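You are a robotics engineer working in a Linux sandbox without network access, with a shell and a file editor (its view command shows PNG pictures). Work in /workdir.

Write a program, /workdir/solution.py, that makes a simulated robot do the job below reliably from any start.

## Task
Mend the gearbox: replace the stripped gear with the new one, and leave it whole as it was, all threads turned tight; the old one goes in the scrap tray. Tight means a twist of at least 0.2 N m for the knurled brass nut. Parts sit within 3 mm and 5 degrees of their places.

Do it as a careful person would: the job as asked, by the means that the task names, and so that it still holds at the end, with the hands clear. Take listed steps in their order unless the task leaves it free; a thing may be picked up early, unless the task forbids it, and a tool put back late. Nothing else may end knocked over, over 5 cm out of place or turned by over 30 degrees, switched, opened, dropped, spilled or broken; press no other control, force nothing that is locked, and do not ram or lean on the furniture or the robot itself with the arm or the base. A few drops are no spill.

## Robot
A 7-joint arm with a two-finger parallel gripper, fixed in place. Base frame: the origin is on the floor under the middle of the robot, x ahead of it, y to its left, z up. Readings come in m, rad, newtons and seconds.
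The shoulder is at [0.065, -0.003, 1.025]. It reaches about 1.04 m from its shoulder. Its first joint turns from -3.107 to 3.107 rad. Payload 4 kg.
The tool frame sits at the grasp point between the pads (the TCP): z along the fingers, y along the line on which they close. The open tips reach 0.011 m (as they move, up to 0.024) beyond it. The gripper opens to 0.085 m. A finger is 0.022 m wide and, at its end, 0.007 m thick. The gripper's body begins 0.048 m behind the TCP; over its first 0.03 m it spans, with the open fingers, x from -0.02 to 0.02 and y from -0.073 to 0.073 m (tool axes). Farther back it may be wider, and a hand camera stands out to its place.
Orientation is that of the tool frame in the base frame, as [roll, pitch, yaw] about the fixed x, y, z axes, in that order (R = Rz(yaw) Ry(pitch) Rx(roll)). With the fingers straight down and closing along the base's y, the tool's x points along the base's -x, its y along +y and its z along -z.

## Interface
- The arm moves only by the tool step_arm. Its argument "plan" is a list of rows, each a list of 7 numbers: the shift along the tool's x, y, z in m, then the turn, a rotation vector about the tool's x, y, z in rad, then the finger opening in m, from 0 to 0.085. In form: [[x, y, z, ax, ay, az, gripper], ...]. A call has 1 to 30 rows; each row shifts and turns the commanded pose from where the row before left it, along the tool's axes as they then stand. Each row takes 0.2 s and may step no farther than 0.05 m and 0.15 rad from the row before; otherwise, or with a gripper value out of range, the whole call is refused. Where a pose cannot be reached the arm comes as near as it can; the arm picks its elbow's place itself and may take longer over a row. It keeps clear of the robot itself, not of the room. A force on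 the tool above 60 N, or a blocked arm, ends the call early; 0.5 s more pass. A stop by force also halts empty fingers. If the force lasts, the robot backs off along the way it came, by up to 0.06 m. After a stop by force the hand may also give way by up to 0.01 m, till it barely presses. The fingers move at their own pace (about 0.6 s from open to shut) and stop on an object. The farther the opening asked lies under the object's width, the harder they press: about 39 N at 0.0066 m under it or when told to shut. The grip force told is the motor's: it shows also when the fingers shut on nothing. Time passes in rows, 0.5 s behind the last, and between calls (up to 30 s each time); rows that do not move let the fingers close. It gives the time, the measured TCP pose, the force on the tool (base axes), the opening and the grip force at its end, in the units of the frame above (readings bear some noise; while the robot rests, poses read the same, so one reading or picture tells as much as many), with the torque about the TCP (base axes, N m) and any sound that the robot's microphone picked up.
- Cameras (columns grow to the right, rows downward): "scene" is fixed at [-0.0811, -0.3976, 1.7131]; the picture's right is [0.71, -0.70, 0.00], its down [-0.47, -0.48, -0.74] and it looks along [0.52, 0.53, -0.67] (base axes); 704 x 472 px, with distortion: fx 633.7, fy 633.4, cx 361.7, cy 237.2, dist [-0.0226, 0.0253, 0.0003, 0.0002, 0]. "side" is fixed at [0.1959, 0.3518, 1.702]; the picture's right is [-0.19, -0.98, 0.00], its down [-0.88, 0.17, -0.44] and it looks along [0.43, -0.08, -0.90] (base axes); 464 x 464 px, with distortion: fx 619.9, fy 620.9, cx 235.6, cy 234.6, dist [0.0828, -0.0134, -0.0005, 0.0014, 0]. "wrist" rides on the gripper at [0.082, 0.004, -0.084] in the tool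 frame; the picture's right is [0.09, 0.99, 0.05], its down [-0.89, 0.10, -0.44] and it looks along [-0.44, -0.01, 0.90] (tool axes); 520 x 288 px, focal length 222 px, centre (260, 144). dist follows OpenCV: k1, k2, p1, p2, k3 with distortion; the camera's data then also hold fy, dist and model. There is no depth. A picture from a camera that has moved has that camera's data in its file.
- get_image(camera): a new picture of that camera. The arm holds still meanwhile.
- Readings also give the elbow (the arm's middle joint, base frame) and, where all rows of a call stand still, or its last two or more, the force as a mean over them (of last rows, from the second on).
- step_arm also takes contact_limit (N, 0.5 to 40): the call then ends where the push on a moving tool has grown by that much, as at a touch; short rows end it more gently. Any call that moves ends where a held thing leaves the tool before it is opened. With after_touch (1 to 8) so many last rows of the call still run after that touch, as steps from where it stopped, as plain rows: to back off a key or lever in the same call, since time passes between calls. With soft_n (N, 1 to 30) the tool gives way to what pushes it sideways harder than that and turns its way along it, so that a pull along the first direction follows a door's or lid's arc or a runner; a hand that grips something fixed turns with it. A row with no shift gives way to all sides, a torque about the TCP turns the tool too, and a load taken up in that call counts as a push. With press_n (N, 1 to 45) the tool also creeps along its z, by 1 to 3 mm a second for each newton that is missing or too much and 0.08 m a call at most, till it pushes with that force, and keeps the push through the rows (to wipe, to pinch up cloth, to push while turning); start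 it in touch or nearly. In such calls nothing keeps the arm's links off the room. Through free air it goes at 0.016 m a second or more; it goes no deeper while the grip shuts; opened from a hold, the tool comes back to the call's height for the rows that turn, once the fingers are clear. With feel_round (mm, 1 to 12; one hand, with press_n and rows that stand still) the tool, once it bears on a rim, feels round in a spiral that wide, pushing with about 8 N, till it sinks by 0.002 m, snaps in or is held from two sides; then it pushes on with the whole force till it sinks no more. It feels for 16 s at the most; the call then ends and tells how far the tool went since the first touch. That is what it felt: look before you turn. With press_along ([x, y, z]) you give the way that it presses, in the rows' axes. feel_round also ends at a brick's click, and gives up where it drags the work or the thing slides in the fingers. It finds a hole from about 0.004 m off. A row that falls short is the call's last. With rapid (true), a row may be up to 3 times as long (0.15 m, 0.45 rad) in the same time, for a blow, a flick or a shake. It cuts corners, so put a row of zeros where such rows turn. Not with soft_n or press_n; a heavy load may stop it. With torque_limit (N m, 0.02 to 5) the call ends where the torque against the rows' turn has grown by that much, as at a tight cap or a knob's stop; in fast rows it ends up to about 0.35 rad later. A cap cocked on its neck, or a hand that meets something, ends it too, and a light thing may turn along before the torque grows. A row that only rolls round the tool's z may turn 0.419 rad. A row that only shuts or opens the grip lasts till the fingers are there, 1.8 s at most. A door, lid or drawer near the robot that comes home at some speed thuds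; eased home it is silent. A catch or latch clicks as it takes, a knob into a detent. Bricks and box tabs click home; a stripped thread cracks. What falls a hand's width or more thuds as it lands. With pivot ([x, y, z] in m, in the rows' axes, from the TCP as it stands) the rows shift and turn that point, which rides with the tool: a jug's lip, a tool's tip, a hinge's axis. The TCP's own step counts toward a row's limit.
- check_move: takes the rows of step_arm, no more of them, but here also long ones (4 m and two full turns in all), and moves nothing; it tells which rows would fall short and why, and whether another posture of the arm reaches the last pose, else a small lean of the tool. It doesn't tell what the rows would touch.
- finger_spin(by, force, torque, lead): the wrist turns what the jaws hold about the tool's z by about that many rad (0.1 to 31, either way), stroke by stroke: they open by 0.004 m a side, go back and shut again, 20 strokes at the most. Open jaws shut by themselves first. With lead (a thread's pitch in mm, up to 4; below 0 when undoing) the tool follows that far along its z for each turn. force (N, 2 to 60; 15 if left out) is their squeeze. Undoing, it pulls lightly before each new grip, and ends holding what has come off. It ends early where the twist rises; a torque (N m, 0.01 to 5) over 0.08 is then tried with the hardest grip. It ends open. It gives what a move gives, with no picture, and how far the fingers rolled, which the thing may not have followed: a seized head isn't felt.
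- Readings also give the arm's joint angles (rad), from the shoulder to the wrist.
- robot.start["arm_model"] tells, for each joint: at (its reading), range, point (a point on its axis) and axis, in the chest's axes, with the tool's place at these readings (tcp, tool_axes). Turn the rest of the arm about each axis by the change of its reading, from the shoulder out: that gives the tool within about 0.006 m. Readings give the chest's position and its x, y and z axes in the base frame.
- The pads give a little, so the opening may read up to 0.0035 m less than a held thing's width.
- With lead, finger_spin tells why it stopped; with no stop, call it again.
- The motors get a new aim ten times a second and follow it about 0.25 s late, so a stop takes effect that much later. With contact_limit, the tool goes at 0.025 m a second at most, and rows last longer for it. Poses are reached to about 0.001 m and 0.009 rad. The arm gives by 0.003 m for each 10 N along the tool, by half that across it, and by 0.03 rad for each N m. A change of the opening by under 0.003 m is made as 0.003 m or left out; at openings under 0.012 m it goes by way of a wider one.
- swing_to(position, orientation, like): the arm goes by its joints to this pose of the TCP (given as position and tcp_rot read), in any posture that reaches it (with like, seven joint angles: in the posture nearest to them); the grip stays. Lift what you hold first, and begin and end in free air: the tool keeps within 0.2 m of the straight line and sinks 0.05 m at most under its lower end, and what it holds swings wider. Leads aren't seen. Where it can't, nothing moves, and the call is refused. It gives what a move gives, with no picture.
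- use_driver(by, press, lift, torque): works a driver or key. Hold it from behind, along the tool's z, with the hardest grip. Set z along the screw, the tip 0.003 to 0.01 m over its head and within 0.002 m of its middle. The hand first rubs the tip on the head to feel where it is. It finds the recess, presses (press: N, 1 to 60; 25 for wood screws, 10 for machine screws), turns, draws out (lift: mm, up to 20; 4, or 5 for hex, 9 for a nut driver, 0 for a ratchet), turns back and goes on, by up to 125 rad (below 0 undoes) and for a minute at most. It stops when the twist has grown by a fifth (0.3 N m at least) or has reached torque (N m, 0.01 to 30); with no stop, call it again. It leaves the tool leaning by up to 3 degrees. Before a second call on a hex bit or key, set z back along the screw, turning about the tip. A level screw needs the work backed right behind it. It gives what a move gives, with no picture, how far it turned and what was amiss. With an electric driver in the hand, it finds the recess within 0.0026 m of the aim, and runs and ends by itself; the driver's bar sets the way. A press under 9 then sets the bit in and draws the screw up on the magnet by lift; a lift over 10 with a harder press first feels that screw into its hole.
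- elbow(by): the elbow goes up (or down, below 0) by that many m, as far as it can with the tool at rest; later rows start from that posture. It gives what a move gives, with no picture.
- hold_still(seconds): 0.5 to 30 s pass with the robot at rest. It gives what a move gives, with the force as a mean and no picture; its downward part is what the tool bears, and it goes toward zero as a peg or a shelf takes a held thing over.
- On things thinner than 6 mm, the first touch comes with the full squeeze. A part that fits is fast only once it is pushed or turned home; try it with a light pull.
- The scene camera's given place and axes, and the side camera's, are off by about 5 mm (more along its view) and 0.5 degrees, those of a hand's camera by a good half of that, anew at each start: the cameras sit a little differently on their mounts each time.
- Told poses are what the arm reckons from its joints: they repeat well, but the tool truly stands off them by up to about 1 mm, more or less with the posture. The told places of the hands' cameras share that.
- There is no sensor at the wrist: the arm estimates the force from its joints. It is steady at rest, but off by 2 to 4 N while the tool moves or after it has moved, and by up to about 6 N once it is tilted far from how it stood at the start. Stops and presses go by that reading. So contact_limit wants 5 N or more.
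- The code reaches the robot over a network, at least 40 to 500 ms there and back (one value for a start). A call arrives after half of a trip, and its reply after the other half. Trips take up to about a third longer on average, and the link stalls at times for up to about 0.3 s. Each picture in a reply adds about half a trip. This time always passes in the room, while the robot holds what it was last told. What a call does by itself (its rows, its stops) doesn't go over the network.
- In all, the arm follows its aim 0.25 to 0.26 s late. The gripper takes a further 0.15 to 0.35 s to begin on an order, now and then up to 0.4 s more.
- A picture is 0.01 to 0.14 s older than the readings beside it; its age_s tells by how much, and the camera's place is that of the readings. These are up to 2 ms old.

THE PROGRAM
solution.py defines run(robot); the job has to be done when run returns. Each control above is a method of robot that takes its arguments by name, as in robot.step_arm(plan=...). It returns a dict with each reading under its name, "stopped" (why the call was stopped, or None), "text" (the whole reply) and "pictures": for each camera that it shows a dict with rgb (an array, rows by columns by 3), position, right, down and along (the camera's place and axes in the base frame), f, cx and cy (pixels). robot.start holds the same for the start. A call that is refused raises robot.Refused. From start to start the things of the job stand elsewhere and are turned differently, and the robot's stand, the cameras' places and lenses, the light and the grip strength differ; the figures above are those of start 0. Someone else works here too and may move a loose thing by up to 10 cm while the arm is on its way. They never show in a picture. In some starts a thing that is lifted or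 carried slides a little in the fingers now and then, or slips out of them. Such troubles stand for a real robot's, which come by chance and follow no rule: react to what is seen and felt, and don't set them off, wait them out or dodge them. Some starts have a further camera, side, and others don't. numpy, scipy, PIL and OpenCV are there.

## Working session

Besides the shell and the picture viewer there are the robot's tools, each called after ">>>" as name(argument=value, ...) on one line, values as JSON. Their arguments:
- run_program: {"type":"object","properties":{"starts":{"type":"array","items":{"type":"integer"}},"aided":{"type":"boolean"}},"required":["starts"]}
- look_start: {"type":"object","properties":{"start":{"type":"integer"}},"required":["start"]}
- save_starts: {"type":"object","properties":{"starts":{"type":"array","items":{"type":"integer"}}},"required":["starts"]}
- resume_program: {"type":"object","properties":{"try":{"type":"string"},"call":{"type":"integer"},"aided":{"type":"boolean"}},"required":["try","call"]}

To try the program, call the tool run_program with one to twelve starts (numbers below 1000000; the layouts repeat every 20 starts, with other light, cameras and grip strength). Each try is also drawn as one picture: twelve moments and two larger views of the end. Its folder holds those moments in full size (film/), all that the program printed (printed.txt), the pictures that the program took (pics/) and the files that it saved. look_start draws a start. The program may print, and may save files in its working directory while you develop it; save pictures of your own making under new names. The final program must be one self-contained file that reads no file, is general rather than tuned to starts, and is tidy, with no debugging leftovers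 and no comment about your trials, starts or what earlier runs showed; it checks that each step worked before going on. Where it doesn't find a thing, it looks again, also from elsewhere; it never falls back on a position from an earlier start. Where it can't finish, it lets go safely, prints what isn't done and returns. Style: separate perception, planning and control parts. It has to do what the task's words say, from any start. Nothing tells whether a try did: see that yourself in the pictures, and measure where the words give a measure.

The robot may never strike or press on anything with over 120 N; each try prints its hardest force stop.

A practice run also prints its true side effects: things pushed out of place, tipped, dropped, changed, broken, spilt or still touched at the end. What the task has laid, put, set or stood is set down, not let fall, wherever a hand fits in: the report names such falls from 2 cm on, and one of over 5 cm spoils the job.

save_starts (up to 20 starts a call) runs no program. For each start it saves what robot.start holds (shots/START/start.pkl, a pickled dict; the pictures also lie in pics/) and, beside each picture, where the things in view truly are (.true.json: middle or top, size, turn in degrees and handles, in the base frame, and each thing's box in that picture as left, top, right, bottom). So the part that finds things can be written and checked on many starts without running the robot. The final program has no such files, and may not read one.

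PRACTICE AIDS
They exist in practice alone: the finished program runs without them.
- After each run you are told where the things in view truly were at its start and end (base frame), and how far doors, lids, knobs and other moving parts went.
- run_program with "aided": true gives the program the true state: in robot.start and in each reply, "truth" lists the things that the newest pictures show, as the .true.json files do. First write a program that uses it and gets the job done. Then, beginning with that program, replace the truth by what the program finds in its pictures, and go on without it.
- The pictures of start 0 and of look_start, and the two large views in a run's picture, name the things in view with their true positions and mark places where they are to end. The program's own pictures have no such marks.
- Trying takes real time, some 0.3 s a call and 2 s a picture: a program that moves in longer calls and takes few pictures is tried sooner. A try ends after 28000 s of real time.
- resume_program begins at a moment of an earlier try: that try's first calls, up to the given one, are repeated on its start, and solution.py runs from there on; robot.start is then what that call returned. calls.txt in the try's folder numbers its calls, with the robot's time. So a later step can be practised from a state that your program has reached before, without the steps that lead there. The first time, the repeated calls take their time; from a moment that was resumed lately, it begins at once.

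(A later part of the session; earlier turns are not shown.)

```bash
cd /workdir && cat dev/build.sh && dev/build.sh && wc -l solution.py && awk 'length>110' solution.py | wc -l && (python3 -m pyflakes solution.py || true) && sed -n 1,420p solution.py
```

```text
#!/bin/sh
# build.sh [dev [extra files]]
cd /workdir/dev
if [ "$1" = dev ]; then shift; cat src/*.py debug.py spy.py "$@" > ../solution.py; else cat src/*.py > ../solution.py; fi
python3 -c "exec(open('/workdir/solution.py').read())" && wc -l ../solution.py
1837 ../solution.py
1837 solution.py
0
"""Mend the gearbox: swap its stripped middle gear for the new one and close it up again.

The file has five parts: geometry, perception, planning, control and the job itself.
Lengths are in metres, angles in radians and places in the robot's base frame.
"""
from contextlib import suppress
from copy import copy
from dataclasses import dataclass, field, replace
from functools import lru_cache
from itertools import product

import cv2
import numpy as np
from scipy import ndimage
from scipy.spatial.transform import Rotation

# ======================================================================================
# Geometry: frames, and the shapes of the parts at unit scale
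# ======================================================================================

UP = np.array([0.0, 0.0, 1.0])


def turn(rotation_vector):
    return cv2.Rodrigues(np.asarray(rotation_vector, float))[0]


def turn_between(start, end):
    """The rotation vector that takes one set of axes to another."""
    return Rotation.from_matrix(end @ start.T).as_rotvec()


def wrap(angle, period=2 * np.pi):
    return (angle + period / 2) % period - period / 2


def unit(vector):
    return vector / np.maximum(np.linalg.norm(vector, axis=-1, keepdims=True), 1e-12)


def heading(angle):
    return np.array([np.cos(angle), np.sin(angle), 0.0])


def bearing(vector):
    return float(np.arctan2(vector[1], vector[0]))


def at_height(point, z):
    return np.array([point[0], point[1], z])


def apart(a, b):
    """Distance between two points as seen from above."""
    return float(np.hypot(a[0] - b[0], a[1] - b[1]))


def arc(start, end):
    """The shortest rotation vector that takes one direction to another."""
    axis = np.cross(start, end)
    return unit(axis) * np.arctan2(np.linalg.norm(axis), start @ end)


def circle(radius, count=32, centre=(0.0, 0.0)):
    angles = np.arange(count) * 2 * np.pi / count
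    return np.column_stack([np.cos(angles), np.sin(angles)]) * radius + centre


def oblong(x0, x1, half_width):
    return np.array([[x0, -half_width], [x1, -half_width], [x1, half_width], [x0, half_width]])


def rounded_square(half_side, radius):
    corner = circle(radius, 8) @ turn(np.pi / 8 * UP)[:2, :2]
    return corner + np.sign(corner) * (half_side - corner.max())


def raised(flat, z):
    return np.column_stack([flat, np.full(len(flat), z)])


def grid(*steps):
    return np.stack(np.meshgrid(*steps, indexing="ij"), axis=-1)


@dataclass(frozen=True)
class Frame:
    """The place, attitude and scale of a thing."""
    origin: np.ndarray
    axes: np.ndarray = field(default_factory=lambda: np.eye(3))
    scale: float = 1.0

    def to_world(self, points):
        return self.scale * np.asarray(points, float) @ self.axes.T + self.origin

    def to_local(self, points):
        return (np.asarray(points, float) - self.origin) @ self.axes / self.scale

    def nudged(self, change):
        """Shifted by change[:3] and turned about its origin by change[3:6]."""
        return Frame(self.origin + change[:3], turn(change[3:6]) @ self.axes, self.scale)

    def shifted(self, by):
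        return replace(self, origin=self.origin + by)

    def spun(self, angle):
        """Turned about the upright through its origin."""
        return replace(self, axes=turn(angle * UP) @ self.axes)

    def raised_to(self, z):
        return replace(self, origin=at_height(self.origin, max(z, self.origin[2])))

    def carrying(self, local):
        """Where a frame that is given in this one stands."""
        return Frame(self.origin + self.axes @ local.origin, self.axes @ local.axes, local.scale)

    def within(self, outer):
        """This frame as it is seen from another one."""
        return Frame((self.origin - outer.origin) @ outer.axes, outer.axes.T @ self.axes, self.scale)

    def way_to(self, end, step, angle):
        """Frames along the shortest way to another one, at most a step and an angle apart."""
        change = np.array([end.origin - self.origin, turn_between(self.axes, end.axes)])
        count = 1 + int(max(np.linalg.norm(change, axis=1) / [step, angle]))
        return [self.nudged(change.ravel() * (k + 1) / count) for k in range(count)]

    @property
    def inverse(self):
        return Frame(np.zeros(3)).within(self)

    @property
    def yaw(self):
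        return bearing(self.axes[:, 0])

    @property
    def tilt(self):
        return float(np.arccos(np.clip(self.axes[2, 2], -1, 1)))


class Shape:
    """A body of upright convex prisms, kept as points along its edges."""

    def __init__(self, spacing=0.003):
        self.spacing = spacing
        self.edges = np.zeros((0, 4, 3))  # point, tangent and the normals of the two faces
        self.rounded = np.zeros(0, bool)  # such an edge shows only as an outline
        self.solids = []  # each prism's planes
        self.hulls = []  # each prism's corners

    @property
    def corners(self):
        return np.vstack(self.hulls)

    def _edge(self, start, end, face_a, face_b, rounded=False):
        count = max(1, round(np.linalg.norm(end - start) / self.spacing))
        rows = [[start + (end - start) * (k + 0.5) / count, unit(end - start), face_a, face_b]
                for k in range(count)]
        self.edges = np.concatenate([self.edges, rows])
        self.rounded = np.concatenate([self.rounded, [rounded] * count])

    def prism(self, outline, z0, z1, foot=True, top=True):
        low, high = raised(outline, z0), raised(outline, z1)
        walls = unit(np.cross(np.roll(low, -1, axis=0) - low, UP))
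        for k, wall in enumerate(walls):
            following = (k + 1) % len(walls)
            if top:
                self._edge(high[k], high[following], UP, wall)
                self._edge(low[k], high[k], walls[k - 1], wall, rounded=True)
            if foot:
                self._edge(low[k], low[following], -UP, wall)
        offsets = np.concatenate([np.sum(walls * low, axis=1), [z1, -z0]])
        self.solids.append((np.vstack([walls, UP, -UP]), offsets - 1e-4))
        self.hulls.append(np.vstack([low, high]))
        return self

    def marking(self, outline, z, facing=1):
        """A closed line in a level face, such as a bore's mouth."""
        points = raised(outline, z)
        for start, end in zip(points, np.roll(points, -1, axis=0)):
            self._edge(start, end, facing * UP, facing * UP)
        return self

    def seen_from(self, eye):
        """Points and tangents of the edges that show from a place in the body's frame."""
        rays = eye - self.edges[:, 0]
        one, other = np.einsum("nk,nfk->fn", unit(rays), self.edges[:, 2:])
        grazing = 0.12 * (one != other)  # the edges of a face so foreshortened can't be told apart
        shown = np.where(self.rounded, one * other < 0, np.maximum(one, other) > grazing)
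        points, tangents, rays = self.edges[shown, 0], self.edges[shown, 1], rays[shown]
        clear = np.ones(len(points), bool)
        for normals, offsets in self.solids:
            rate = rays @ normals.T + 1e-12
            reach = (offsets - points @ normals.T) / rate
            enters = np.where(rate < 0, reach, 0).max(axis=1)
            clear &= enters >= np.where(rate > 0, reach, 1).min(axis=1)
        return points[clear], tangents[clear]


@dataclass(frozen=True)
class Hold:
    """A place on a part's z axis where the pads can take it."""
    height: float
    width: float
    closing: int = None  # the part's axis along which the fingers close; None for any diameter
    shoulder: float = -np.inf  # the height of a wider body's face, which the fingers have to clear
    slides: tuple = (0, 0.007, -0.007)  # how far beside the axis the pads' middle may be


@dataclass(frozen=True, eq=False)
class Part:
    """A loose thing. Its frame sits in the middle of its main body."""
    name: str
    shape: Shape
    half: tuple  # half the main body's length, width and height
    hue: float  # from 0 for red to 1 for yellow; None for white
    warmth: float = 0.28  # how far its red outweighs its blue
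    period: float = 0.0  # the turn after which it looks the same; 0 if it is round
    holds: tuple = ()
    seat: tuple = None  # its place in the gearbox's frame


TEETH = 24  # a gear's x axis runs through a gap between two of them
GEAR_ROOT = circle(0.0214, 36)
GEAR_SHAPE = (Shape().prism(GEAR_ROOT, -0.0044, 0.0044, foot=False, top=False)
              .marking(GEAR_ROOT, 0.0044).marking(GEAR_ROOT, -0.0044, -1)
              .prism(circle(0.0095, 16), 0.0044, 0.0153, foot=False)
              .marking(circle(0.005, 20), 0.0153).marking(circle(0.005, 20), -0.0044, -1))
GEAR_HOLDS = (Hold(0.010, 0.019, shoulder=0.0044), Hold(0.0, 0.048))
NUT_SHAPE = (Shape().prism(circle(0.01225), -0.0046, 0.0046)
             .prism(circle(0.006, 16), -0.0098, -0.0046, top=False)
             .marking(circle(0.0031, 16), 0.0046).marking(circle(0.0031, 16), -0.0098, -1))
NUT_HOLDS = (Hold(0.0, 0.0245), Hold(-0.0055, 0.012, shoulder=-0.0046))
BRIDGE_SHAPE = Shape(0.004).prism(oblong(-0.061, 0.061, 0.0105), -0.005, 0.005)
for hole, face in product((-0.0505, 0.0076, 0.0505), (1, -1)):
    BRIDGE_SHAPE.marking(circle(0.0034, 12, (hole, 0)), 0.005 * face, face)
BRIDGE_HOLDS = tuple(Hold(0.0, width, closing, slides=(0, 0.02, -0.02, 0.035, -0.035, 0.05, -0.05))
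                     for width, closing in ((0.021, 1), (0.010, 2)))
TRAY_FLOOR = -0.007
TRAY_SHAPE = (Shape(0.005).marking(rounded_square(0.048, 0.011), 0.011)
              .marking(rounded_square(0.0445, 0.008), 0.011)
              .prism(oblong(-0.046, 0.046, 0.046), -0.011, TRAY_FLOOR, foot=False, top=False))
for quarter in range(4):
    TRAY_SHAPE.prism(oblong(0.044, 0.048, 0.046) @ turn(quarter * np.pi / 2 * UP)[:2, :2],
                     -0.011, 0.011, foot=False, top=False)

NEW_GEAR = Part("new gear", GEAR_SHAPE, (0.0245, 0.0245, 0.0044), hue=None, period=2 * np.pi / TEETH,
                holds=GEAR_HOLDS, seat=(0, 0, -0.0262))
OLD_GEAR = replace(NEW_GEAR, name="stripped gear", hue=0.66, period=0.0)
NUT = Part("brass nut", NUT_SHAPE, (0.0125, 0.0125, 0.0046), hue=0.66,
           holds=NUT_HOLDS, seat=(0, 0, 0.0098))
BRIDGE = Part("bearing bridge", BRIDGE_SHAPE, (0.061, 0.0105, 0.005), hue=0.39, warmth=0.6,
              period=2 * np.pi, holds=BRIDGE_HOLDS, seat=(-0.0076, 0, -0.005))
TRAY = Part("scrap tray", TRAY_SHAPE, (0.048, 0.048, 0.011), hue=0.04, period=np.pi / 2)

# The gearbox's frame sits on the stud, level with the bridge's top; x points to the output gear.
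TABLE_LEVEL, PLATE_LEVEL, THREAD_TOP, STUD_TIP = -0.0623, -0.0322, 0.006, 0.012
WALL_SIDE_LIMIT = -0.285  # the hand stays within this x: a wall stands at that end of the bench
PINION = (-0.0351, 0, -0.027)
PLATE_OUTLINE = oblong(-0.0713, 0.0771, 0.0387)
PLATE = Shape().marking(PLATE_OUTLINE, PLATE_LEVEL)
CLOSED_GEARBOX = (Shape(0.007).marking(PLATE_OUTLINE, PLATE_LEVEL)
                  .prism(oblong(-0.0686, 0.0534, 0.0105), -0.010, 0)
                  .prism(circle(0.01225), 0.0058, 0.015)
                  .marking(circle(0.0034, 10, (0.0429, 0)), 0)
                  .marking(circle(0.0034, 10, (-0.0581, 0)), 0))
HOUSING = (Shape(1).prism(PLATE_OUTLINE, TABLE_LEVEL, PLATE_LEVEL)
           .prism(oblong(-0.090, 0.096, 0.012), TABLE_LEVEL, -0.054)  # lugs
           .prism(oblong(-0.047, -0.024, 0.044) + (0, 0.044), TABLE_LEVEL, -0.034)  # motor
           .prism(circle(0.014, 12, PINION[:2]), PLATE_LEVEL, -0.022)
           .prism(circle(0.021, 12, (0.0429, 0)), PLATE_LEVEL, -0.022)  # output gear
           .prism(circle(0.009, 12, (0.0429, 0)), PLATE_LEVEL, -0.011)
           .prism(circle(0.004, 8, (0.0429, 0)), PLATE_LEVEL, 0)  # posts
           .prism(circle(0.005, 8, (-0.0581, 0)), PLATE_LEVEL, 0)
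           .prism(circle(0.004, 8), PLATE_LEVEL, STUD_TIP))

FINGERS_DOWN = np.diag([-1.0, 1.0, -1.0])
WIDE_OPEN = 0.085
PAD_HALF_WIDTH = 0.011


def attitude(yaw, lean=(0, 0, 0)):
    """The tool's axes: fingers down, turned by yaw and then leant by a rotation vector."""
    return turn(lean) @ turn(yaw * UP) @ FINGERS_DOWN


def tip_reach(opening):
    """How far the fingertips stand beyond the TCP."""
    return 0.0241 - 0.0131 * (max(opening, 0) / WIDE_OPEN) ** 2.4


def finger_blocks(opening):
    """The fingers and their links in the tool's frame, as blocks of 2 x 2 x 2 corners."""
    tip, inner = tip_reach(opening), opening / 2
    sections = [(tip, PAD_HALF_WIDTH, inner, inner + 0.007),
                (tip - 0.012, PAD_HALF_WIDTH, inner, inner + 0.009),
                (tip - 0.038, 0.012, inner, inner + 0.018),
                (tip - 0.045, 0.020, inner, inner + 0.031),
                (-0.075, 0.020, 0.005, 0.073)]
    return [np.array([[[(x, side * y, z) for x in (-half, half)] for y in span]
                      for z, half, *span in pair])
            for pair in zip(sections, sections[1:]) for side in (1, -1)]


# ======================================================================================
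# Perception: pictures, and fitting shapes to their edges
# ======================================================================================

def disc(radius):
    return cv2.getStructuringElement(cv2.MORPH_ELLIPSE, (2 * radius + 1,) * 2)


def sample(image, pixels, interpolation=cv2.INTER_LINEAR):
    """Image values at an array of (column, row) places."""
    flat = np.clip(pixels, -5, 5000).reshape(-1, 2).astype(np.float32)
    padded = np.pad(flat, ((0, -len(flat) % 1024 or 1024), (0, 0))).reshape(-1, 1024, 2)
    values = cv2.remap(image, padded, None, interpolation, borderMode=cv2.BORDER_REPLICATE)
    values = values.reshape(-1, *image.shape[2:])[:len(flat)]
    return values.reshape(pixels.shape[:-1] + image.shape[2:])


class Picture:
    """A camera frame, with corrections for the camera's mount (in its axes) and colour cast."""

    def __init__(self, data, mount, balance):
        rgb = (np.asarray(data["rgb"])[..., :3] * balance).astype(np.float32)
        self.rgb = cv2.GaussianBlur(rgb, (0, 0), 0.6)
        axes = np.column_stack([data["right"], data["down"], data["along"]])
        self.told = Frame(np.array(data["position"], float), Rotation.from_matrix(axes).as_matrix())
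        self.focal = np.array([data["f"], data.get("fy", data["f"])], float)
        self.centre = np.array([data["cx"], data["cy"]], float) - 0.5
        self.distortion = np.array(data.get("dist", []), float)
        self.usable = np.zeros(self.rgb.shape[:2], np.float32)
        self.usable[2:-2, 2:-2] = 1
        self.remount(mount)

        # Edge direction as a doubled angle, weighted by how plain the edge is.
        across = cv2.Sobel(self.rgb, cv2.CV_32F, 1, 0, scale=1 / 8)
        down = cv2.Sobel(self.rgb, cv2.CV_32F, 0, 1, scale=1 / 8)
        xx, yy, xy = (np.sum(v, axis=2) for v in (across * across, down * down, across * down))
        self.light = cv2.GaussianBlur(self.rgb.mean(axis=2), (0, 0), 2.5)
        self.usual_light = float(np.median(self.light))
        grain = float(np.sqrt(np.percentile(xx + yy, 35)))
        faint = 0.05 * self.light + 1.5 * grain + 0.3
        self.edges = np.dstack([xx - yy, 2 * xy]) / (xx + yy + faint ** 2)[..., None]

    def remount(self, mount):
        self.eye = self.told.to_world(mount[:3])
        self.axes = self.told.axes @ turn(mount[3:])

    def project(self, points):
        local = (points - self.eye) @ self.axes
        flat = local[..., :2] / np.maximum(local[..., 2:], 1e-3)
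        if self.distortion.size >= 5:
            k1, k2, p1, p2, k3 = self.distortion[:5]
            x, y = np.moveaxis(np.clip(flat, -0.9, 0.9), -1, 0)
            r2 = x * x + y * y
            skew = np.stack([2 * p1 * x * y + p2 * (r2 + 2 * x * x),
                             2 * p2 * x * y + p1 * (r2 + 2 * y * y)], axis=-1)
            flat = flat * (1 + r2 * (k1 + r2 * (k2 + r2 * k3)))[..., None] + skew
        return flat * self.focal + self.centre

    def hide(self, points):
        """Leave out the part of the picture that a convex body covers."""
        pixels = np.clip(self.project(points), -3000, 3000).astype(np.int32)
        cv2.fillConvexPoly(self.usable, cv2.convexHull(pixels), 0)

    def shows(self, pixels):
        return sample(self.usable, pixels, cv2.INTER_NEAREST) > 0.5

    def colours(self, points):
        return sample(self.rgb, self.project(points))

    def outline(self, shape, frame):
        """A shape's visible edges: their points in its frame, pixels and pixel normals."""
        points, tangents = shape.seen_from(frame.to_local(self.eye))
        pixels = self.project(frame.to_world(points))
        along = unit(self.project(frame.to_world(points + 1e-4 * tangents)) - pixels)
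        return points, pixels, np.column_stack([along[:, 1], -along[:, 0]])

    def agreement(self, pixels, normals):
        """From -1 to 1: how well the picture's edges run with the given ones."""
        x, y = normals[..., 0], normals[..., 1]
        found = sample(self.edges, pixels)
        return (found[..., 0] * (x * x - y * y) + found[..., 1] * 2 * x * y) * self.shows(pixels)

    def slid(self, pixels, normals, reach):
        """An outline moved as a whole, by up to so many pixels, to where it agrees best."""
        steps = np.arange(-reach, reach + 1)
        tried = pixels + grid(steps, steps).reshape(-1, 1, 2)
        return tried[self.agreement(tried, normals).sum(axis=1).argmax()]

    def nearest_edges(self, pixels, normals, reach):
        """The edge found along each normal within so many pixels, and its weight."""
        offsets = np.arange(-reach - 0.75, reach + 0.8, 0.25)
        lines = pixels[:, None] + offsets[:, None] * normals[:, None]
        beside = (normals[:, ::-1] * [0.7, -0.7])[:, None]
        profile = sum(sample(self.rgb, lines + k * beside, cv2.INTER_CUBIC) for k in (-1, 0, 1)) / 3
        slope = np.linalg.norm(profile[:, 4:] - profile[:, :-4], axis=2)
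        slope = ndimage.gaussian_filter1d(slope, 1.2, axis=1, mode="nearest")
        before, here, after, offsets = slope[:, :-2], slope[:, 1:-1], slope[:, 2:], offsets[3:-3]
        merit = np.sqrt(here) * np.exp(-0.8 * (offsets / reach) ** 2) * (here > np.maximum(before, after))
        best = np.arange(len(pixels)), merit.argmax(axis=1)
        bend = np.maximum(2 * here[best] - before[best] - after[best], 1e-6)
        shift = offsets[best[1]] + 0.125 * np.clip((after[best] - before[best]) / bend, -1, 1)
        found = pixels + shift[:, None] * normals
        return found, np.clip(self.agreement(found, normals), 0, 1) * (merit[best] > 0)


def fit_edges(pictures, arrange, spread, reaches=(3, 2, 2, 1.5), slide=0):
    """Find the numbers at which shapes lie on the pictures' edges.

    arrange(numbers) lists (shape, frame) pairs; spread tells how far from zero each
    number is likely to be. With slide, whole outlines may lie that many pixels off.
    """
    spread = np.asarray(spread, float)
    free = np.flatnonzero(spread)
    numbers = np.zeros(len(spread))
    for reach in reaches:
        matches, weights = [], []
        for index, (shape, frame) in enumerate(arrange(numbers)):
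python3.13: No module named pyflakes
```

```bash
cd /workdir && sed -n 420,900p solution.py
```

```text
        for index, (shape, frame) in enumerate(arrange(numbers)):
            for picture in pictures:
                points, pixels, normals = picture.outline(shape, frame)
                pixels = picture.slid(pixels, normals, slide)
                found, weight = picture.nearest_edges(pixels, normals, reach)
                matches.append((picture, index, points, normals, found))
                weights.append(weight)

        def misses(trial):
            frames = [frame for _, frame in arrange(trial)]
            return np.concatenate([
                np.sum((picture.project(frames[index].to_world(points)) - found) * normals, axis=1)
                for picture, index, points, normals, found in matches])

        miss = misses(numbers)
        slopes = np.column_stack([(misses(numbers + 1e-3 * row) - miss) * 1e3
                                  for row in np.diag(spread)[free]])
        step = np.zeros(len(free))
        for _ in range(8):
            weight = np.concatenate(weights) / (1 + ((miss + slopes @ step) / (0.3 * reach)) ** 2)
            normal = slopes.T @ (slopes * weight[:, None]) + np.eye(len(free))
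            step = -np.linalg.solve(normal, slopes.T @ (weight * miss) + numbers[free] / spread[free])
        numbers[free] += step * spread[free]
    return numbers


def edge_score(pictures, shape, frame):
    """From -1 to 1: how much of a shape's outline the pictures bear out."""
    total = count = 0.0
    for picture in pictures:
        _, pixels, normals = picture.outline(shape, frame)
        total += picture.agreement(pixels, normals).sum()
        count += max(picture.shows(pixels).sum(), 0.7 * len(pixels), 28)
    return total / max(count, 1)


# ======================================================================================
# Perception: finding the parts
# ======================================================================================

# Ratings from which a match counts: as a hint, where it was expected, anywhere, beyond doubt.
FAINT, LIKELY, FOUND, CERTAIN = 0.28, 0.42, 0.5, 0.68


def best_first(rated):
    """Tuples that begin with a rating, sorted by it."""
    return sorted(rated, key=lambda entry: -entry[0])


def tint(part, picture, rgb):
    """How much like a part's colour some of a picture's colours are."""
    red, green, blue = np.moveaxis(rgb, -1, 0)
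    warmth = (red - blue) / (red + blue + 10)
    if part.hue is None:
        brightness = np.log((green + 5) / (picture.usual_light + 5))
        return np.clip(0.6 + brightness / 1.5, 0, 1) * np.clip((0.21 - warmth) / 0.1, 0, 1)
    hue = (green - blue) / np.maximum(red - blue, 1)
    alike = np.clip(1.4 * warmth / part.warmth - 0.4, 0, 1) * np.exp(-((hue - part.hue) / 0.27) ** 2)
    return np.maximum(alike, 0.8 * (red > 243) * (part is NUT))  # brass glints white


def tint_image(part, picture):
    image = tint(part, picture, picture.rgb).astype(np.float32)
    if part.hue is None:  # white in shadow is like the mat in light, but for its sharp borders
        green = picture.rgb[..., 1] + 5
        image *= np.clip(np.log(green / cv2.erode(green, np.ones((15, 15)))) / 0.5 - 0.4, 0, 1)
    return image


def tooth_ripple(picture, place):
    """How the light ripples, once for each tooth, round a gear's rim: as a size up to 1 and a phase."""
    rim, view = circle(0.0227, 8 * TEETH), unit(place.to_local(picture.eye))
    facing = (unit(rim) @ view[:2] > 0.3) | (abs(view[2]) > 0.5)
    pixels = picture.project(place.to_world(raised(rim, 0.003 * np.clip(2 * view[2], -1, 1))))
    light = np.log(sample(picture.rgb, pixels) + 5)
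    ripple = np.tanh((light - ndimage.uniform_filter1d(light, 8, axis=0, mode="wrap")) / 0.03)
    spectrum = np.fft.fft(ripple * (picture.shows(pixels) & facing)[:, None], axis=0) / facing.sum()
    return max(spectrum[TEETH], key=abs) * np.pi / 2


def rating(part, pictures, place):
    """How well a part at that place explains the pictures, by its edges and its colour."""
    face = place.to_world(raised(circle(0.6) * part.half[:2], 0))
    tints = np.concatenate([tint(part, picture, picture.colours(face))
                            [picture.shows(picture.project(face))] for picture in pictures])
    colour = np.clip(tints.mean() / 0.35, 0, 1) if tints.size else 0.8
    score = edge_score(pictures, part.shape, place)
    if part.shape is GEAR_SHAPE:
        ripple = np.mean([abs(tooth_ripple(picture, place)) for picture in pictures])
        score += 0.7 * (ripple - 0.17)
    return score * colour


def colour_spots(part, pictures, middle, radius, levels, count, odds=lambda point: 1.0):
    """The places where a patch of the part's colour and size stands out, the likeliest first."""
    length, width, height = part.half
    cell = max(width / 6, radius / 130)
    steps = np.arange(-radius, radius, cell)
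    stretch = np.array([length - width, 0])
    rim = circle(1, 16)
    inside = np.linspace(-1, 1, 5)[:, None] * stretch
    around = rim * (1.5 * width + 0.004) + np.sign(rim.round(6)) * stretch
    tints = [tint_image(part, picture) for picture in pictures]

    def probe(image, offset, yaw):
        cells = np.round(turn(yaw * UP)[:2, :2] @ offset / cell).astype(int)
        return np.roll(image, -cells, axis=(0, 1))

    spots = []
    for level in levels:
        points = grid(middle[0] + steps, middle[1] + steps, [level + height])[:, :, 0]
        pixels = [picture.project(points) for picture in pictures]
        shown = np.array([picture.shows(at) for picture, at in zip(pictures, pixels)])
        views = shown.sum(axis=0)
        seen = sum(shown * [sample(*pair) for pair in zip(tints, pixels)]) / (views + 0.3)
        seen = cv2.GaussianBlur(seen.astype(np.float32), (0, 0), 0.5 * width / cell)
        for yaw in np.arange(0, np.pi, np.pi / 16) if stretch.any() else [0.0]:
            core = np.mean([probe(seen, offset, yaw) for offset in inside], axis=0)
            contrast = np.sqrt(np.clip([core - probe(seen, offset, yaw) for offset in around], 0, 1))
            bounded = np.maximum(contrast[:8], contrast[8:]).min(axis=0)  # unlike a stripe
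            merit = (contrast.mean(axis=0) + bounded) / 2 * (views >= min(2, len(pictures)))
            peaks = (merit == cv2.dilate(merit, np.ones((9, 9)))) & (merit > 0.25)
            spots += [(peak, point - height * UP, yaw) for peak, point in zip(merit[peaks], points[peaks])]
    chosen = []
    for peak, point, yaw in best_first(spots):
        if (len(chosen) < 4 * count and all(apart(point, spot.origin) > length for _, spot in chosen)
                and odds(point)):
            chosen.append((peak * odds(point) ** 2, Frame(point, turn(yaw * UP))))
    return [spot for _, spot in best_first(chosen)[:count]]


def best_shift(shape, pictures, place, shifts):
    """The agreement and the place, out of many shifted ones, at which an outline agrees best."""
    agreement, count = np.zeros(len(shifts)), 1
    for picture in pictures:
        points, pixels, normals = picture.outline(shape, place)
        moved = picture.project(place.to_world(points) + 1e-3 * np.eye(3)[:, None])
        tried = pixels + np.tensordot(shifts, (moved - pixels) * 1e3, axes=1)
        agreement += picture.agreement(tried, normals).sum(axis=1)
        count += len(pixels)
    return agreement.max() / count, place.shifted(shifts[agreement.argmax()])


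def shifts_within(sideways, upward=0.0, count=15):
    across = np.linspace(-sideways, sideways, count)
    return grid(across, across, np.arange(-upward, upward + 1e-6, 0.003)).reshape(-1, 3)


def refined(part, pictures, place, free=True):
    """A place fitted to the edges; if it is not free, it keeps its height and tilt."""
    spread = [0.004, 0.004, 0.004 * free, 0.15 * free, 0.15 * free, 0.1, 0.04 * (part is TRAY)]

    def arrange(change):
        return [(part.shape, replace(place.nudged(change), scale=place.scale + change[6]))]

    fitted = arrange(fit_edges(pictures, arrange, spread))[0][1]
    if part is NEW_GEAR:  # the gaps between its white teeth are dark
        phase = np.angle(-sum(tooth_ripple(picture, fitted) for picture in pictures))
        fitted = replace(fitted, axes=fitted.axes @ turn(-phase / TEETH * UP))
    return fitted


def lowest_level(part, place):
    return place.to_world(part.shape.corners)[:, 2].min()


def lying_on(part, place, level):
    return place.shifted((level - lowest_level(part, place)) * UP)


def ways_to_lie(part, spot, tumbled):
    """Attitudes to try for a part at a spot of its colour."""
    if part is TRAY:
        return [turn(yaw * UP) for yaw in np.arange(0, part.period, 0.06)]
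    if part is BRIDGE:
        yaws = np.add.outer([0, np.pi], np.linspace(-0.12, 0.12, 7)).ravel()
        leans = [(0, 0)] + [(0, np.pi / 2), (0.25, 0), (-0.25, 0), (0.5, 0), (-0.5, 0)] * tumbled
        return [Rotation.from_euler("ZYX", [spot.yaw + yaw, *lean]).as_matrix()
                for yaw, lean in product(yaws, leans)]
    tilted = product(np.radians([35, 62, 90, 118, 145]), np.arange(24) * np.pi / 12)
    return [turn(tilt * heading(side))
            for tilt, side in [(0, 0), (np.pi, 0)] + list(tilted) * tumbled]


def showing(pictures, place):
    return [picture for picture in pictures if picture.shows(picture.project(place.origin))]


def guesses_at(part, spot, eye, ground, tumbled):
    """Places for a part along the line of sight to a spot: on the ground, or higher if tumbled."""
    sight = (eye - spot.origin) / (eye - spot.origin)[2]
    for axes in ways_to_lie(part, spot, tumbled):
        guess = replace(spot, axes=axes)
        rise = ground - lowest_level(part, guess)
        yield guess.shifted(sight * (max(rise, 0) if tumbled else rise))


def matches(part, pictures, middle, radius, bench, tumbled):
    """Ratings and places, best first, of a part that lies flat on the table, or anyhow if tumbled."""
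    scale = bench.gearbox.scale
    rest = lying_on(part, Frame(middle, scale=scale), bench.table).origin[2]
    levels = rest + np.arange(0, 0.075 if tumbled else 0.001, 0.008)
    shifts = (shifts_within(0.03, count=31) if part is TRAY
              else shifts_within(min(0.6 * part.half[0], 0.013), 0.009 * tumbled, 21))
    odds = bench.odds_of_places(part)
    spots = colour_spots(part, pictures, middle, radius, levels, 5 if tumbled else 10, odds)
    if part in bench.places:
        spots.append(bench.places[part])
    found = [(0.0, None)]
    for spot in spots:
        views = showing(pictures, spot)
        if not views:
            continue
        eye = np.mean([view.eye for view in views], axis=0)
        ground = bench.ground_under(part, spot.origin) if tumbled else bench.table
        tried = best_first(best_shift(part.shape, views, guess, shifts)
                           for guess in guesses_at(part, replace(spot, scale=scale), eye, ground, tumbled))
        for _, guess in tried[:5 if tumbled else 2]:
            if tumbled:
                guess = best_first(best_shift(part.shape, views, guess.spun(angle), shifts)
                                   for angle in np.array([-0.002, 0, 0.002]) / part.half[0])[0][1]
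            place = refined(part, views, guess, free=tumbled)
            if lowest_level(part, place) > bench.table - 0.006:
                found.append((rating(part, views, place) * odds(place.origin), place))
    return best_first(found)


def locate(part, pictures, middle, radius, bench, fallen=False):
    """Where a part lies within a radius, or None."""
    score, place = matches(part, pictures, middle, radius, bench, tumbled=False)[0]
    if part is not TRAY and (fallen or score < CERTAIN):
        other_score, other = matches(part, pictures, middle, radius, bench, tumbled=True)[0]
        if other_score > score + 0.06:
            score, place = other_score, other
    return place if score > FOUND else None


def worth_a_look(part, pictures, middle, radius, bench):
    """The two points, at most, where pictures from afar best suggest that a part lies."""
    found = [match for tumbled in {False, part is not TRAY}
             for match in matches(part, pictures, middle, radius, bench, tumbled)]
    points = []
    for score, place in best_first(found):
        if score > FAINT and all(apart(place.origin, point) > 0.05 for point in points):
            points.append(place.origin)
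    return points[:2]


def on_stud(part, pictures, gearbox):
    """Where a part sits on the stud, at its seat or short of it, or None."""
    seat = seat_of(part, gearbox)
    views = showing(pictures, seat)
    if len(views) < 2:
        return None
    rises = np.arange(0.003, STUD_TIP - part.seat[2] + 0.012, 0.001)[:, None] * UP
    short = refined(part, views, best_shift(part.shape, views, seat, rises)[1])
    home = refined(part, views, seat, free=False)
    place = short if rating(part, views, short) > rating(part, views, home) + 0.07 else home
    centred = apart(place.origin, seat.origin) < 0.004
    enough = FAINT if part.shape is GEAR_SHAPE else FOUND  # pale gears hardly show on bright steel
    return place if centred and rating(part, views, place) > enough else None


def tracked(part, picture, place):
    """A place made exact by a close picture, or None if the part has left it."""
    slack = 0.01 if part is TRAY else 0.0036
    _, guess = best_shift(part.shape, [picture], place, shifts_within(1.5 * slack, count=31))
    seen = refined(part, [picture], guess, free=False)
    still = apart(seen.origin, place.origin) < slack
    return seen if still and rating(part, [picture], seen) > LIKELY else None


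def shift_in_hand(part, picture, tool, place):
    """How far a held part seems to lie off its place along the pads, or None if it is not seen."""
    along = tool.axes[:, 0]
    _, guess = best_shift(part.shape, [picture], place, np.arange(-0.008, 0.008, 0.0004)[:, None] * along)

    def arrange(change):
        return [(part.shape, guess.shifted(tool.axes[:, :2] @ change))]

    seen = arrange(fit_edges([picture], arrange, [0.002, 0.0005], (2, 1.5)))[0][1]
    return (seen.origin - place.origin) @ along if edge_score([picture], part.shape, seen) > 0.2 else None


def seat_of(part, gearbox):
    return replace(gearbox, origin=gearbox.to_world(part.seat))


def fit_gearbox(pictures, guess, nut_top=None):
    """A rating, the closed gearbox's frame and the correction for the wrist camera's mount."""
    pictures = [copy(picture) for picture in pictures]

    def placed(change):
        for picture in pictures:
            picture.remount(change[:6])
        return Frame(guess.origin + change[6:9], turn((guess.yaw + change[9]) * UP),
                     guess.scale + change[10])

    def in_detail(change):
        gearbox = placed(rough + change)
        nut = seat_of(NUT, gearbox)
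        slack = change[11] if nut_top is None else nut_top - nut.to_world([0, 0, NUT.half[2]])[2]
        return [(PLATE, gearbox), (BRIDGE.shape, seat_of(BRIDGE, gearbox)),
                (NUT.shape, nut.shifted(slack * UP))]

    spread = [0.003] * 3 + [0.006] * 3 + [0.01] * 3 + [0.05, 0.03, 0.001]
    rough = fit_edges(pictures, lambda change: [(CLOSED_GEARBOX, placed(change))], spread,
                      reaches=(5, 4, 3), slide=14)
    change = rough + fit_edges(pictures, in_detail, spread, (5, 3, 2, 1.5))
    gearbox = placed(change)
    return edge_score(pictures, CLOSED_GEARBOX, gearbox), gearbox, change[:6]


def colour_balance(pictures, gearbox):
    """Gains that make the gearbox's steel plate grey."""
    plate = gearbox.to_world(grid(np.linspace(-0.06, 0.06, 13), [-0.032, 0.032], [PLATE_LEVEL]))
    colours = np.reshape([picture.colours(plate) for picture in pictures], (-1, 3)) + 1
    return np.clip(np.median(colours[:, :1] / colours, axis=0), 0.75, 1.4)


def find_gearbox(pictures, middle, radius, levels):
    """The closed gearbox's frame, from wrist pictures taken at several places, or None."""
    fits = [(FOUND, None)]
    for spot in colour_spots(BRIDGE, pictures, middle, radius, levels, 8):
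        views = showing(pictures, spot)
        tried = [best_shift(BRIDGE.shape, views, Frame(spot.origin, turn(yaw * UP)),
                            shifts_within(0.012, 0.012))
                 for yaw in spot.yaw + np.linspace(-0.12, 0.12, 7)]
        bridge = best_first(tried)[0][1]
        for axes in (bridge.axes, turn(np.pi * UP) @ bridge.axes):
            guess = Frame(bridge.origin - axes @ BRIDGE.seat, axes)
            _, guess = best_shift(CLOSED_GEARBOX, views, guess, shifts_within(0.016, 0.021))
            fits.append(fit_gearbox(views, guess))
        if best_first(fits)[0][0] > CERTAIN:
            break
    return best_first(fits)[0][1]


# ======================================================================================
# Perception: the wrist camera, and what is known of the bench
# ======================================================================================

def pose_in(reply):
    return Frame(np.array(reply["position"], float),
                 Rotation.from_euler("xyz", reply["tcp_rot"]).as_matrix())


class WristCamera:
    """Takes pictures in which the hand is left out."""

    def __init__(self, robot):
        self.robot = robot
        self.mount, self.balance = np.zeros(6), np.ones(3)
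        first = Picture(robot.start["pictures"]["wrist"], self.mount, self.balance)
        self.on_tool = first.told.within(pose_in(robot.start))

    def tool_in(self, picture):
        """The tool's pose when a picture was taken."""
        return picture.told.carrying(self.on_tool.inverse)

    def picture(self, opening):
        data = self.robot.get_image(camera="wrist")["pictures"]["wrist"]
        picture = Picture(data, self.mount, self.balance)
        for block in finger_blocks(opening):
            picture.hide(self.tool_in(picture).to_world(block.reshape(-1, 3)))
        return picture


def bare_patches(picture):
    """The wide, smooth areas of a picture: nothing stands between them and the camera."""
    fine, coarse = (cv2.GaussianBlur(picture.rgb, (0, 0), sigma) for sigma in (0.9, 2.0))
    detail = np.linalg.norm(fine - coarse, axis=2)
    rough = detail > 0.015 * picture.light + 2.5 * np.percentile(detail, 40)
    marks = ndimage.label(rough, np.ones((3, 3)))[0]
    rough &= np.bincount(marks.ravel())[marks] >= 8
    smooth = 1 - cv2.morphologyEx(rough.astype(np.uint8), cv2.MORPH_CLOSE, disc(4))
    return ndimage.binary_propagation(cv2.erode(smooth, disc(11), borderValue=0) > 0, mask=smooth > 0)


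class Bench:
    """The gearbox, the places of the loose parts, and the space that other things take up."""
    SPAN, CELL, VOXEL, LAYER, TALLEST = 1.2, 0.002, 0.008, 0.01, 0.29

    def __init__(self, gearbox):
        self.gearbox = gearbox
        self.table = gearbox.to_world([0, 0, TABLE_LEVEL])[2]
        self.places = {part: seat_of(part, gearbox) for part in (NUT, BRIDGE, OLD_GEAR)}
        self.corner = gearbox.origin[:2] - self.SPAN / 2
        self.size = round(self.SPAN / self.CELL)
        steps = np.arange(self.VOXEL / 2, self.SPAN, self.VOXEL)
        self.voxels = grid(self.corner[0] + steps, self.corner[1] + steps,
                           self.table + np.arange(0, self.TALLEST, self.LAYER))
        # How often each voxel was seen against something unknown, something known, or bare ground.
        self.votes = np.zeros((3, *self.voxels.shape[:3]), np.int16)

    def rise_over_seat(self, part):
        return self.places[part].origin[2] - seat_of(part, self.gearbox).origin[2]

    def entry_height(self, part):
        """How far above its seat a part is when its foot meets the stud's tip."""
        return (STUD_TIP - part.seat[2] - part.shape.corners[:, 2].min()) * self.gearbox.scale

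    def may_be_on_stud(self, part):
        return part is not TRAY and part in self.places and not self.is_aside(part)

    def is_on_stud(self, part):
        off = self.places[part].within(seat_of(part, self.gearbox))
        return np.hypot(*off.origin[:2]) < 0.004 and off.tilt < 0.5

    def is_seated(self, part):
        off = self.places[part].within(seat_of(part, self.gearbox))
        square = part is not BRIDGE or max(off.tilt, abs(off.yaw)) < 0.08
        return self.is_on_stud(part) and square and abs(off.origin[2]) < 0.0025

    def is_aside(self, part):
        """Whether a part lies clear of the gearbox's works."""
        x, y, z = self.gearbox.to_local(self.places[part].to_world(part.shape.edges[:, 0])).T
        return not np.any((np.abs(x) < 0.08) & (np.abs(y) < 0.04) & (z > PLATE_LEVEL))

    def is_parked(self, part):
        """Whether a part lies on the bench by itself."""
        under = self.cells(self.places[part].to_world(part.shape.edges[:, 0]))
        return self.known_heights(part)[under].max() < self.table + 0.001

    def is_in_tray(self, part):
        x, y, z = self.places[TRAY].to_local(self.places[part].origin)
        return max(abs(x), abs(y)) < 0.028 and z < 0.02

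    def ground_under(self, part, point):
        """The lowest level on which a part with its middle over a point can rest."""
        return self.known_heights(part)[self.cells(circle(part.half[0] / 2, centre=point[:2]))].min()

    def odds_of_places(self, part):
        """A function that tells how likely a part's middle is to be at a point.

        It doesn't float, as the parts printed on the leaflet do, nor lie within a thing of its
        looks; and where the mat used to be bare, there is nothing else to take for it.
        """
        body = disc(round(part.half[1] / self.CELL))
        ground = cv2.dilate(self.known_heights(part), body)
        highest = ground + min(part.half[0], 0.03) + 0.006
        bare = cv2.erode(np.uint8(self.bare_mat()), body, iterations=2) & (ground < self.table + 0.001)
        likes = [place.origin for other, place in self.places.items()
                 if other is not part and (other.shape is part.shape or other.hue == part.hue)]
        likes.append(self.gearbox.to_world(PINION))

        def odds(point):
            cell = self.cells(point)
            possible = point[2] < highest[cell] and np.linalg.norm(likes - point, axis=1).min() > 0.016
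            return possible * (1.25 if bare[cell] else 1.0)

        return odds

    def update(self, part, place, pictures):
        """Take in a part's new place, and whatever else the same pictures show to have changed."""
        self.places[part] = place
        if part is not TRAY and self.is_seated(part):
            self.places[part] = seat_of(part, self.gearbox)
        for other, known in self.places.items():
            views = showing(pictures, known)
            if (other is not part and len(views) > 1 and self.is_aside(other)
                    and rating(other, views, refined(other, views, known)) < LIKELY):
                score, moved = matches(other, views, known.origin, 0.18, self, tumbled=False)[0]
                self.places[other] = moved if score > CERTAIN else known
        for picture in pictures:
            self.note(picture)

    def solids(self, without=None):
        """The corners of each convex piece of the known things."""
        bodies = [(part.shape, place) for part, place in self.places.items() if part is not without]
        return [place.to_world(hull) for shape, place in bodies + [(HOUSING, self.gearbox)]
                for hull in shape.hulls]

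    def note(self, picture):
        known = np.zeros(picture.usable.shape, np.uint8)
        for corners in self.solids():
            pixels = picture.project(corners)
            if np.abs(pixels).max() < 2000:
                cv2.fillConvexPoly(known, cv2.convexHull(pixels.astype(np.int32)), 1)
        kinds = np.where(cv2.dilate(known, disc(8)), 2, 1 + 2 * bare_patches(picture))
        behind = sample((kinds * picture.usable).astype(np.uint8), picture.project(self.voxels),
```

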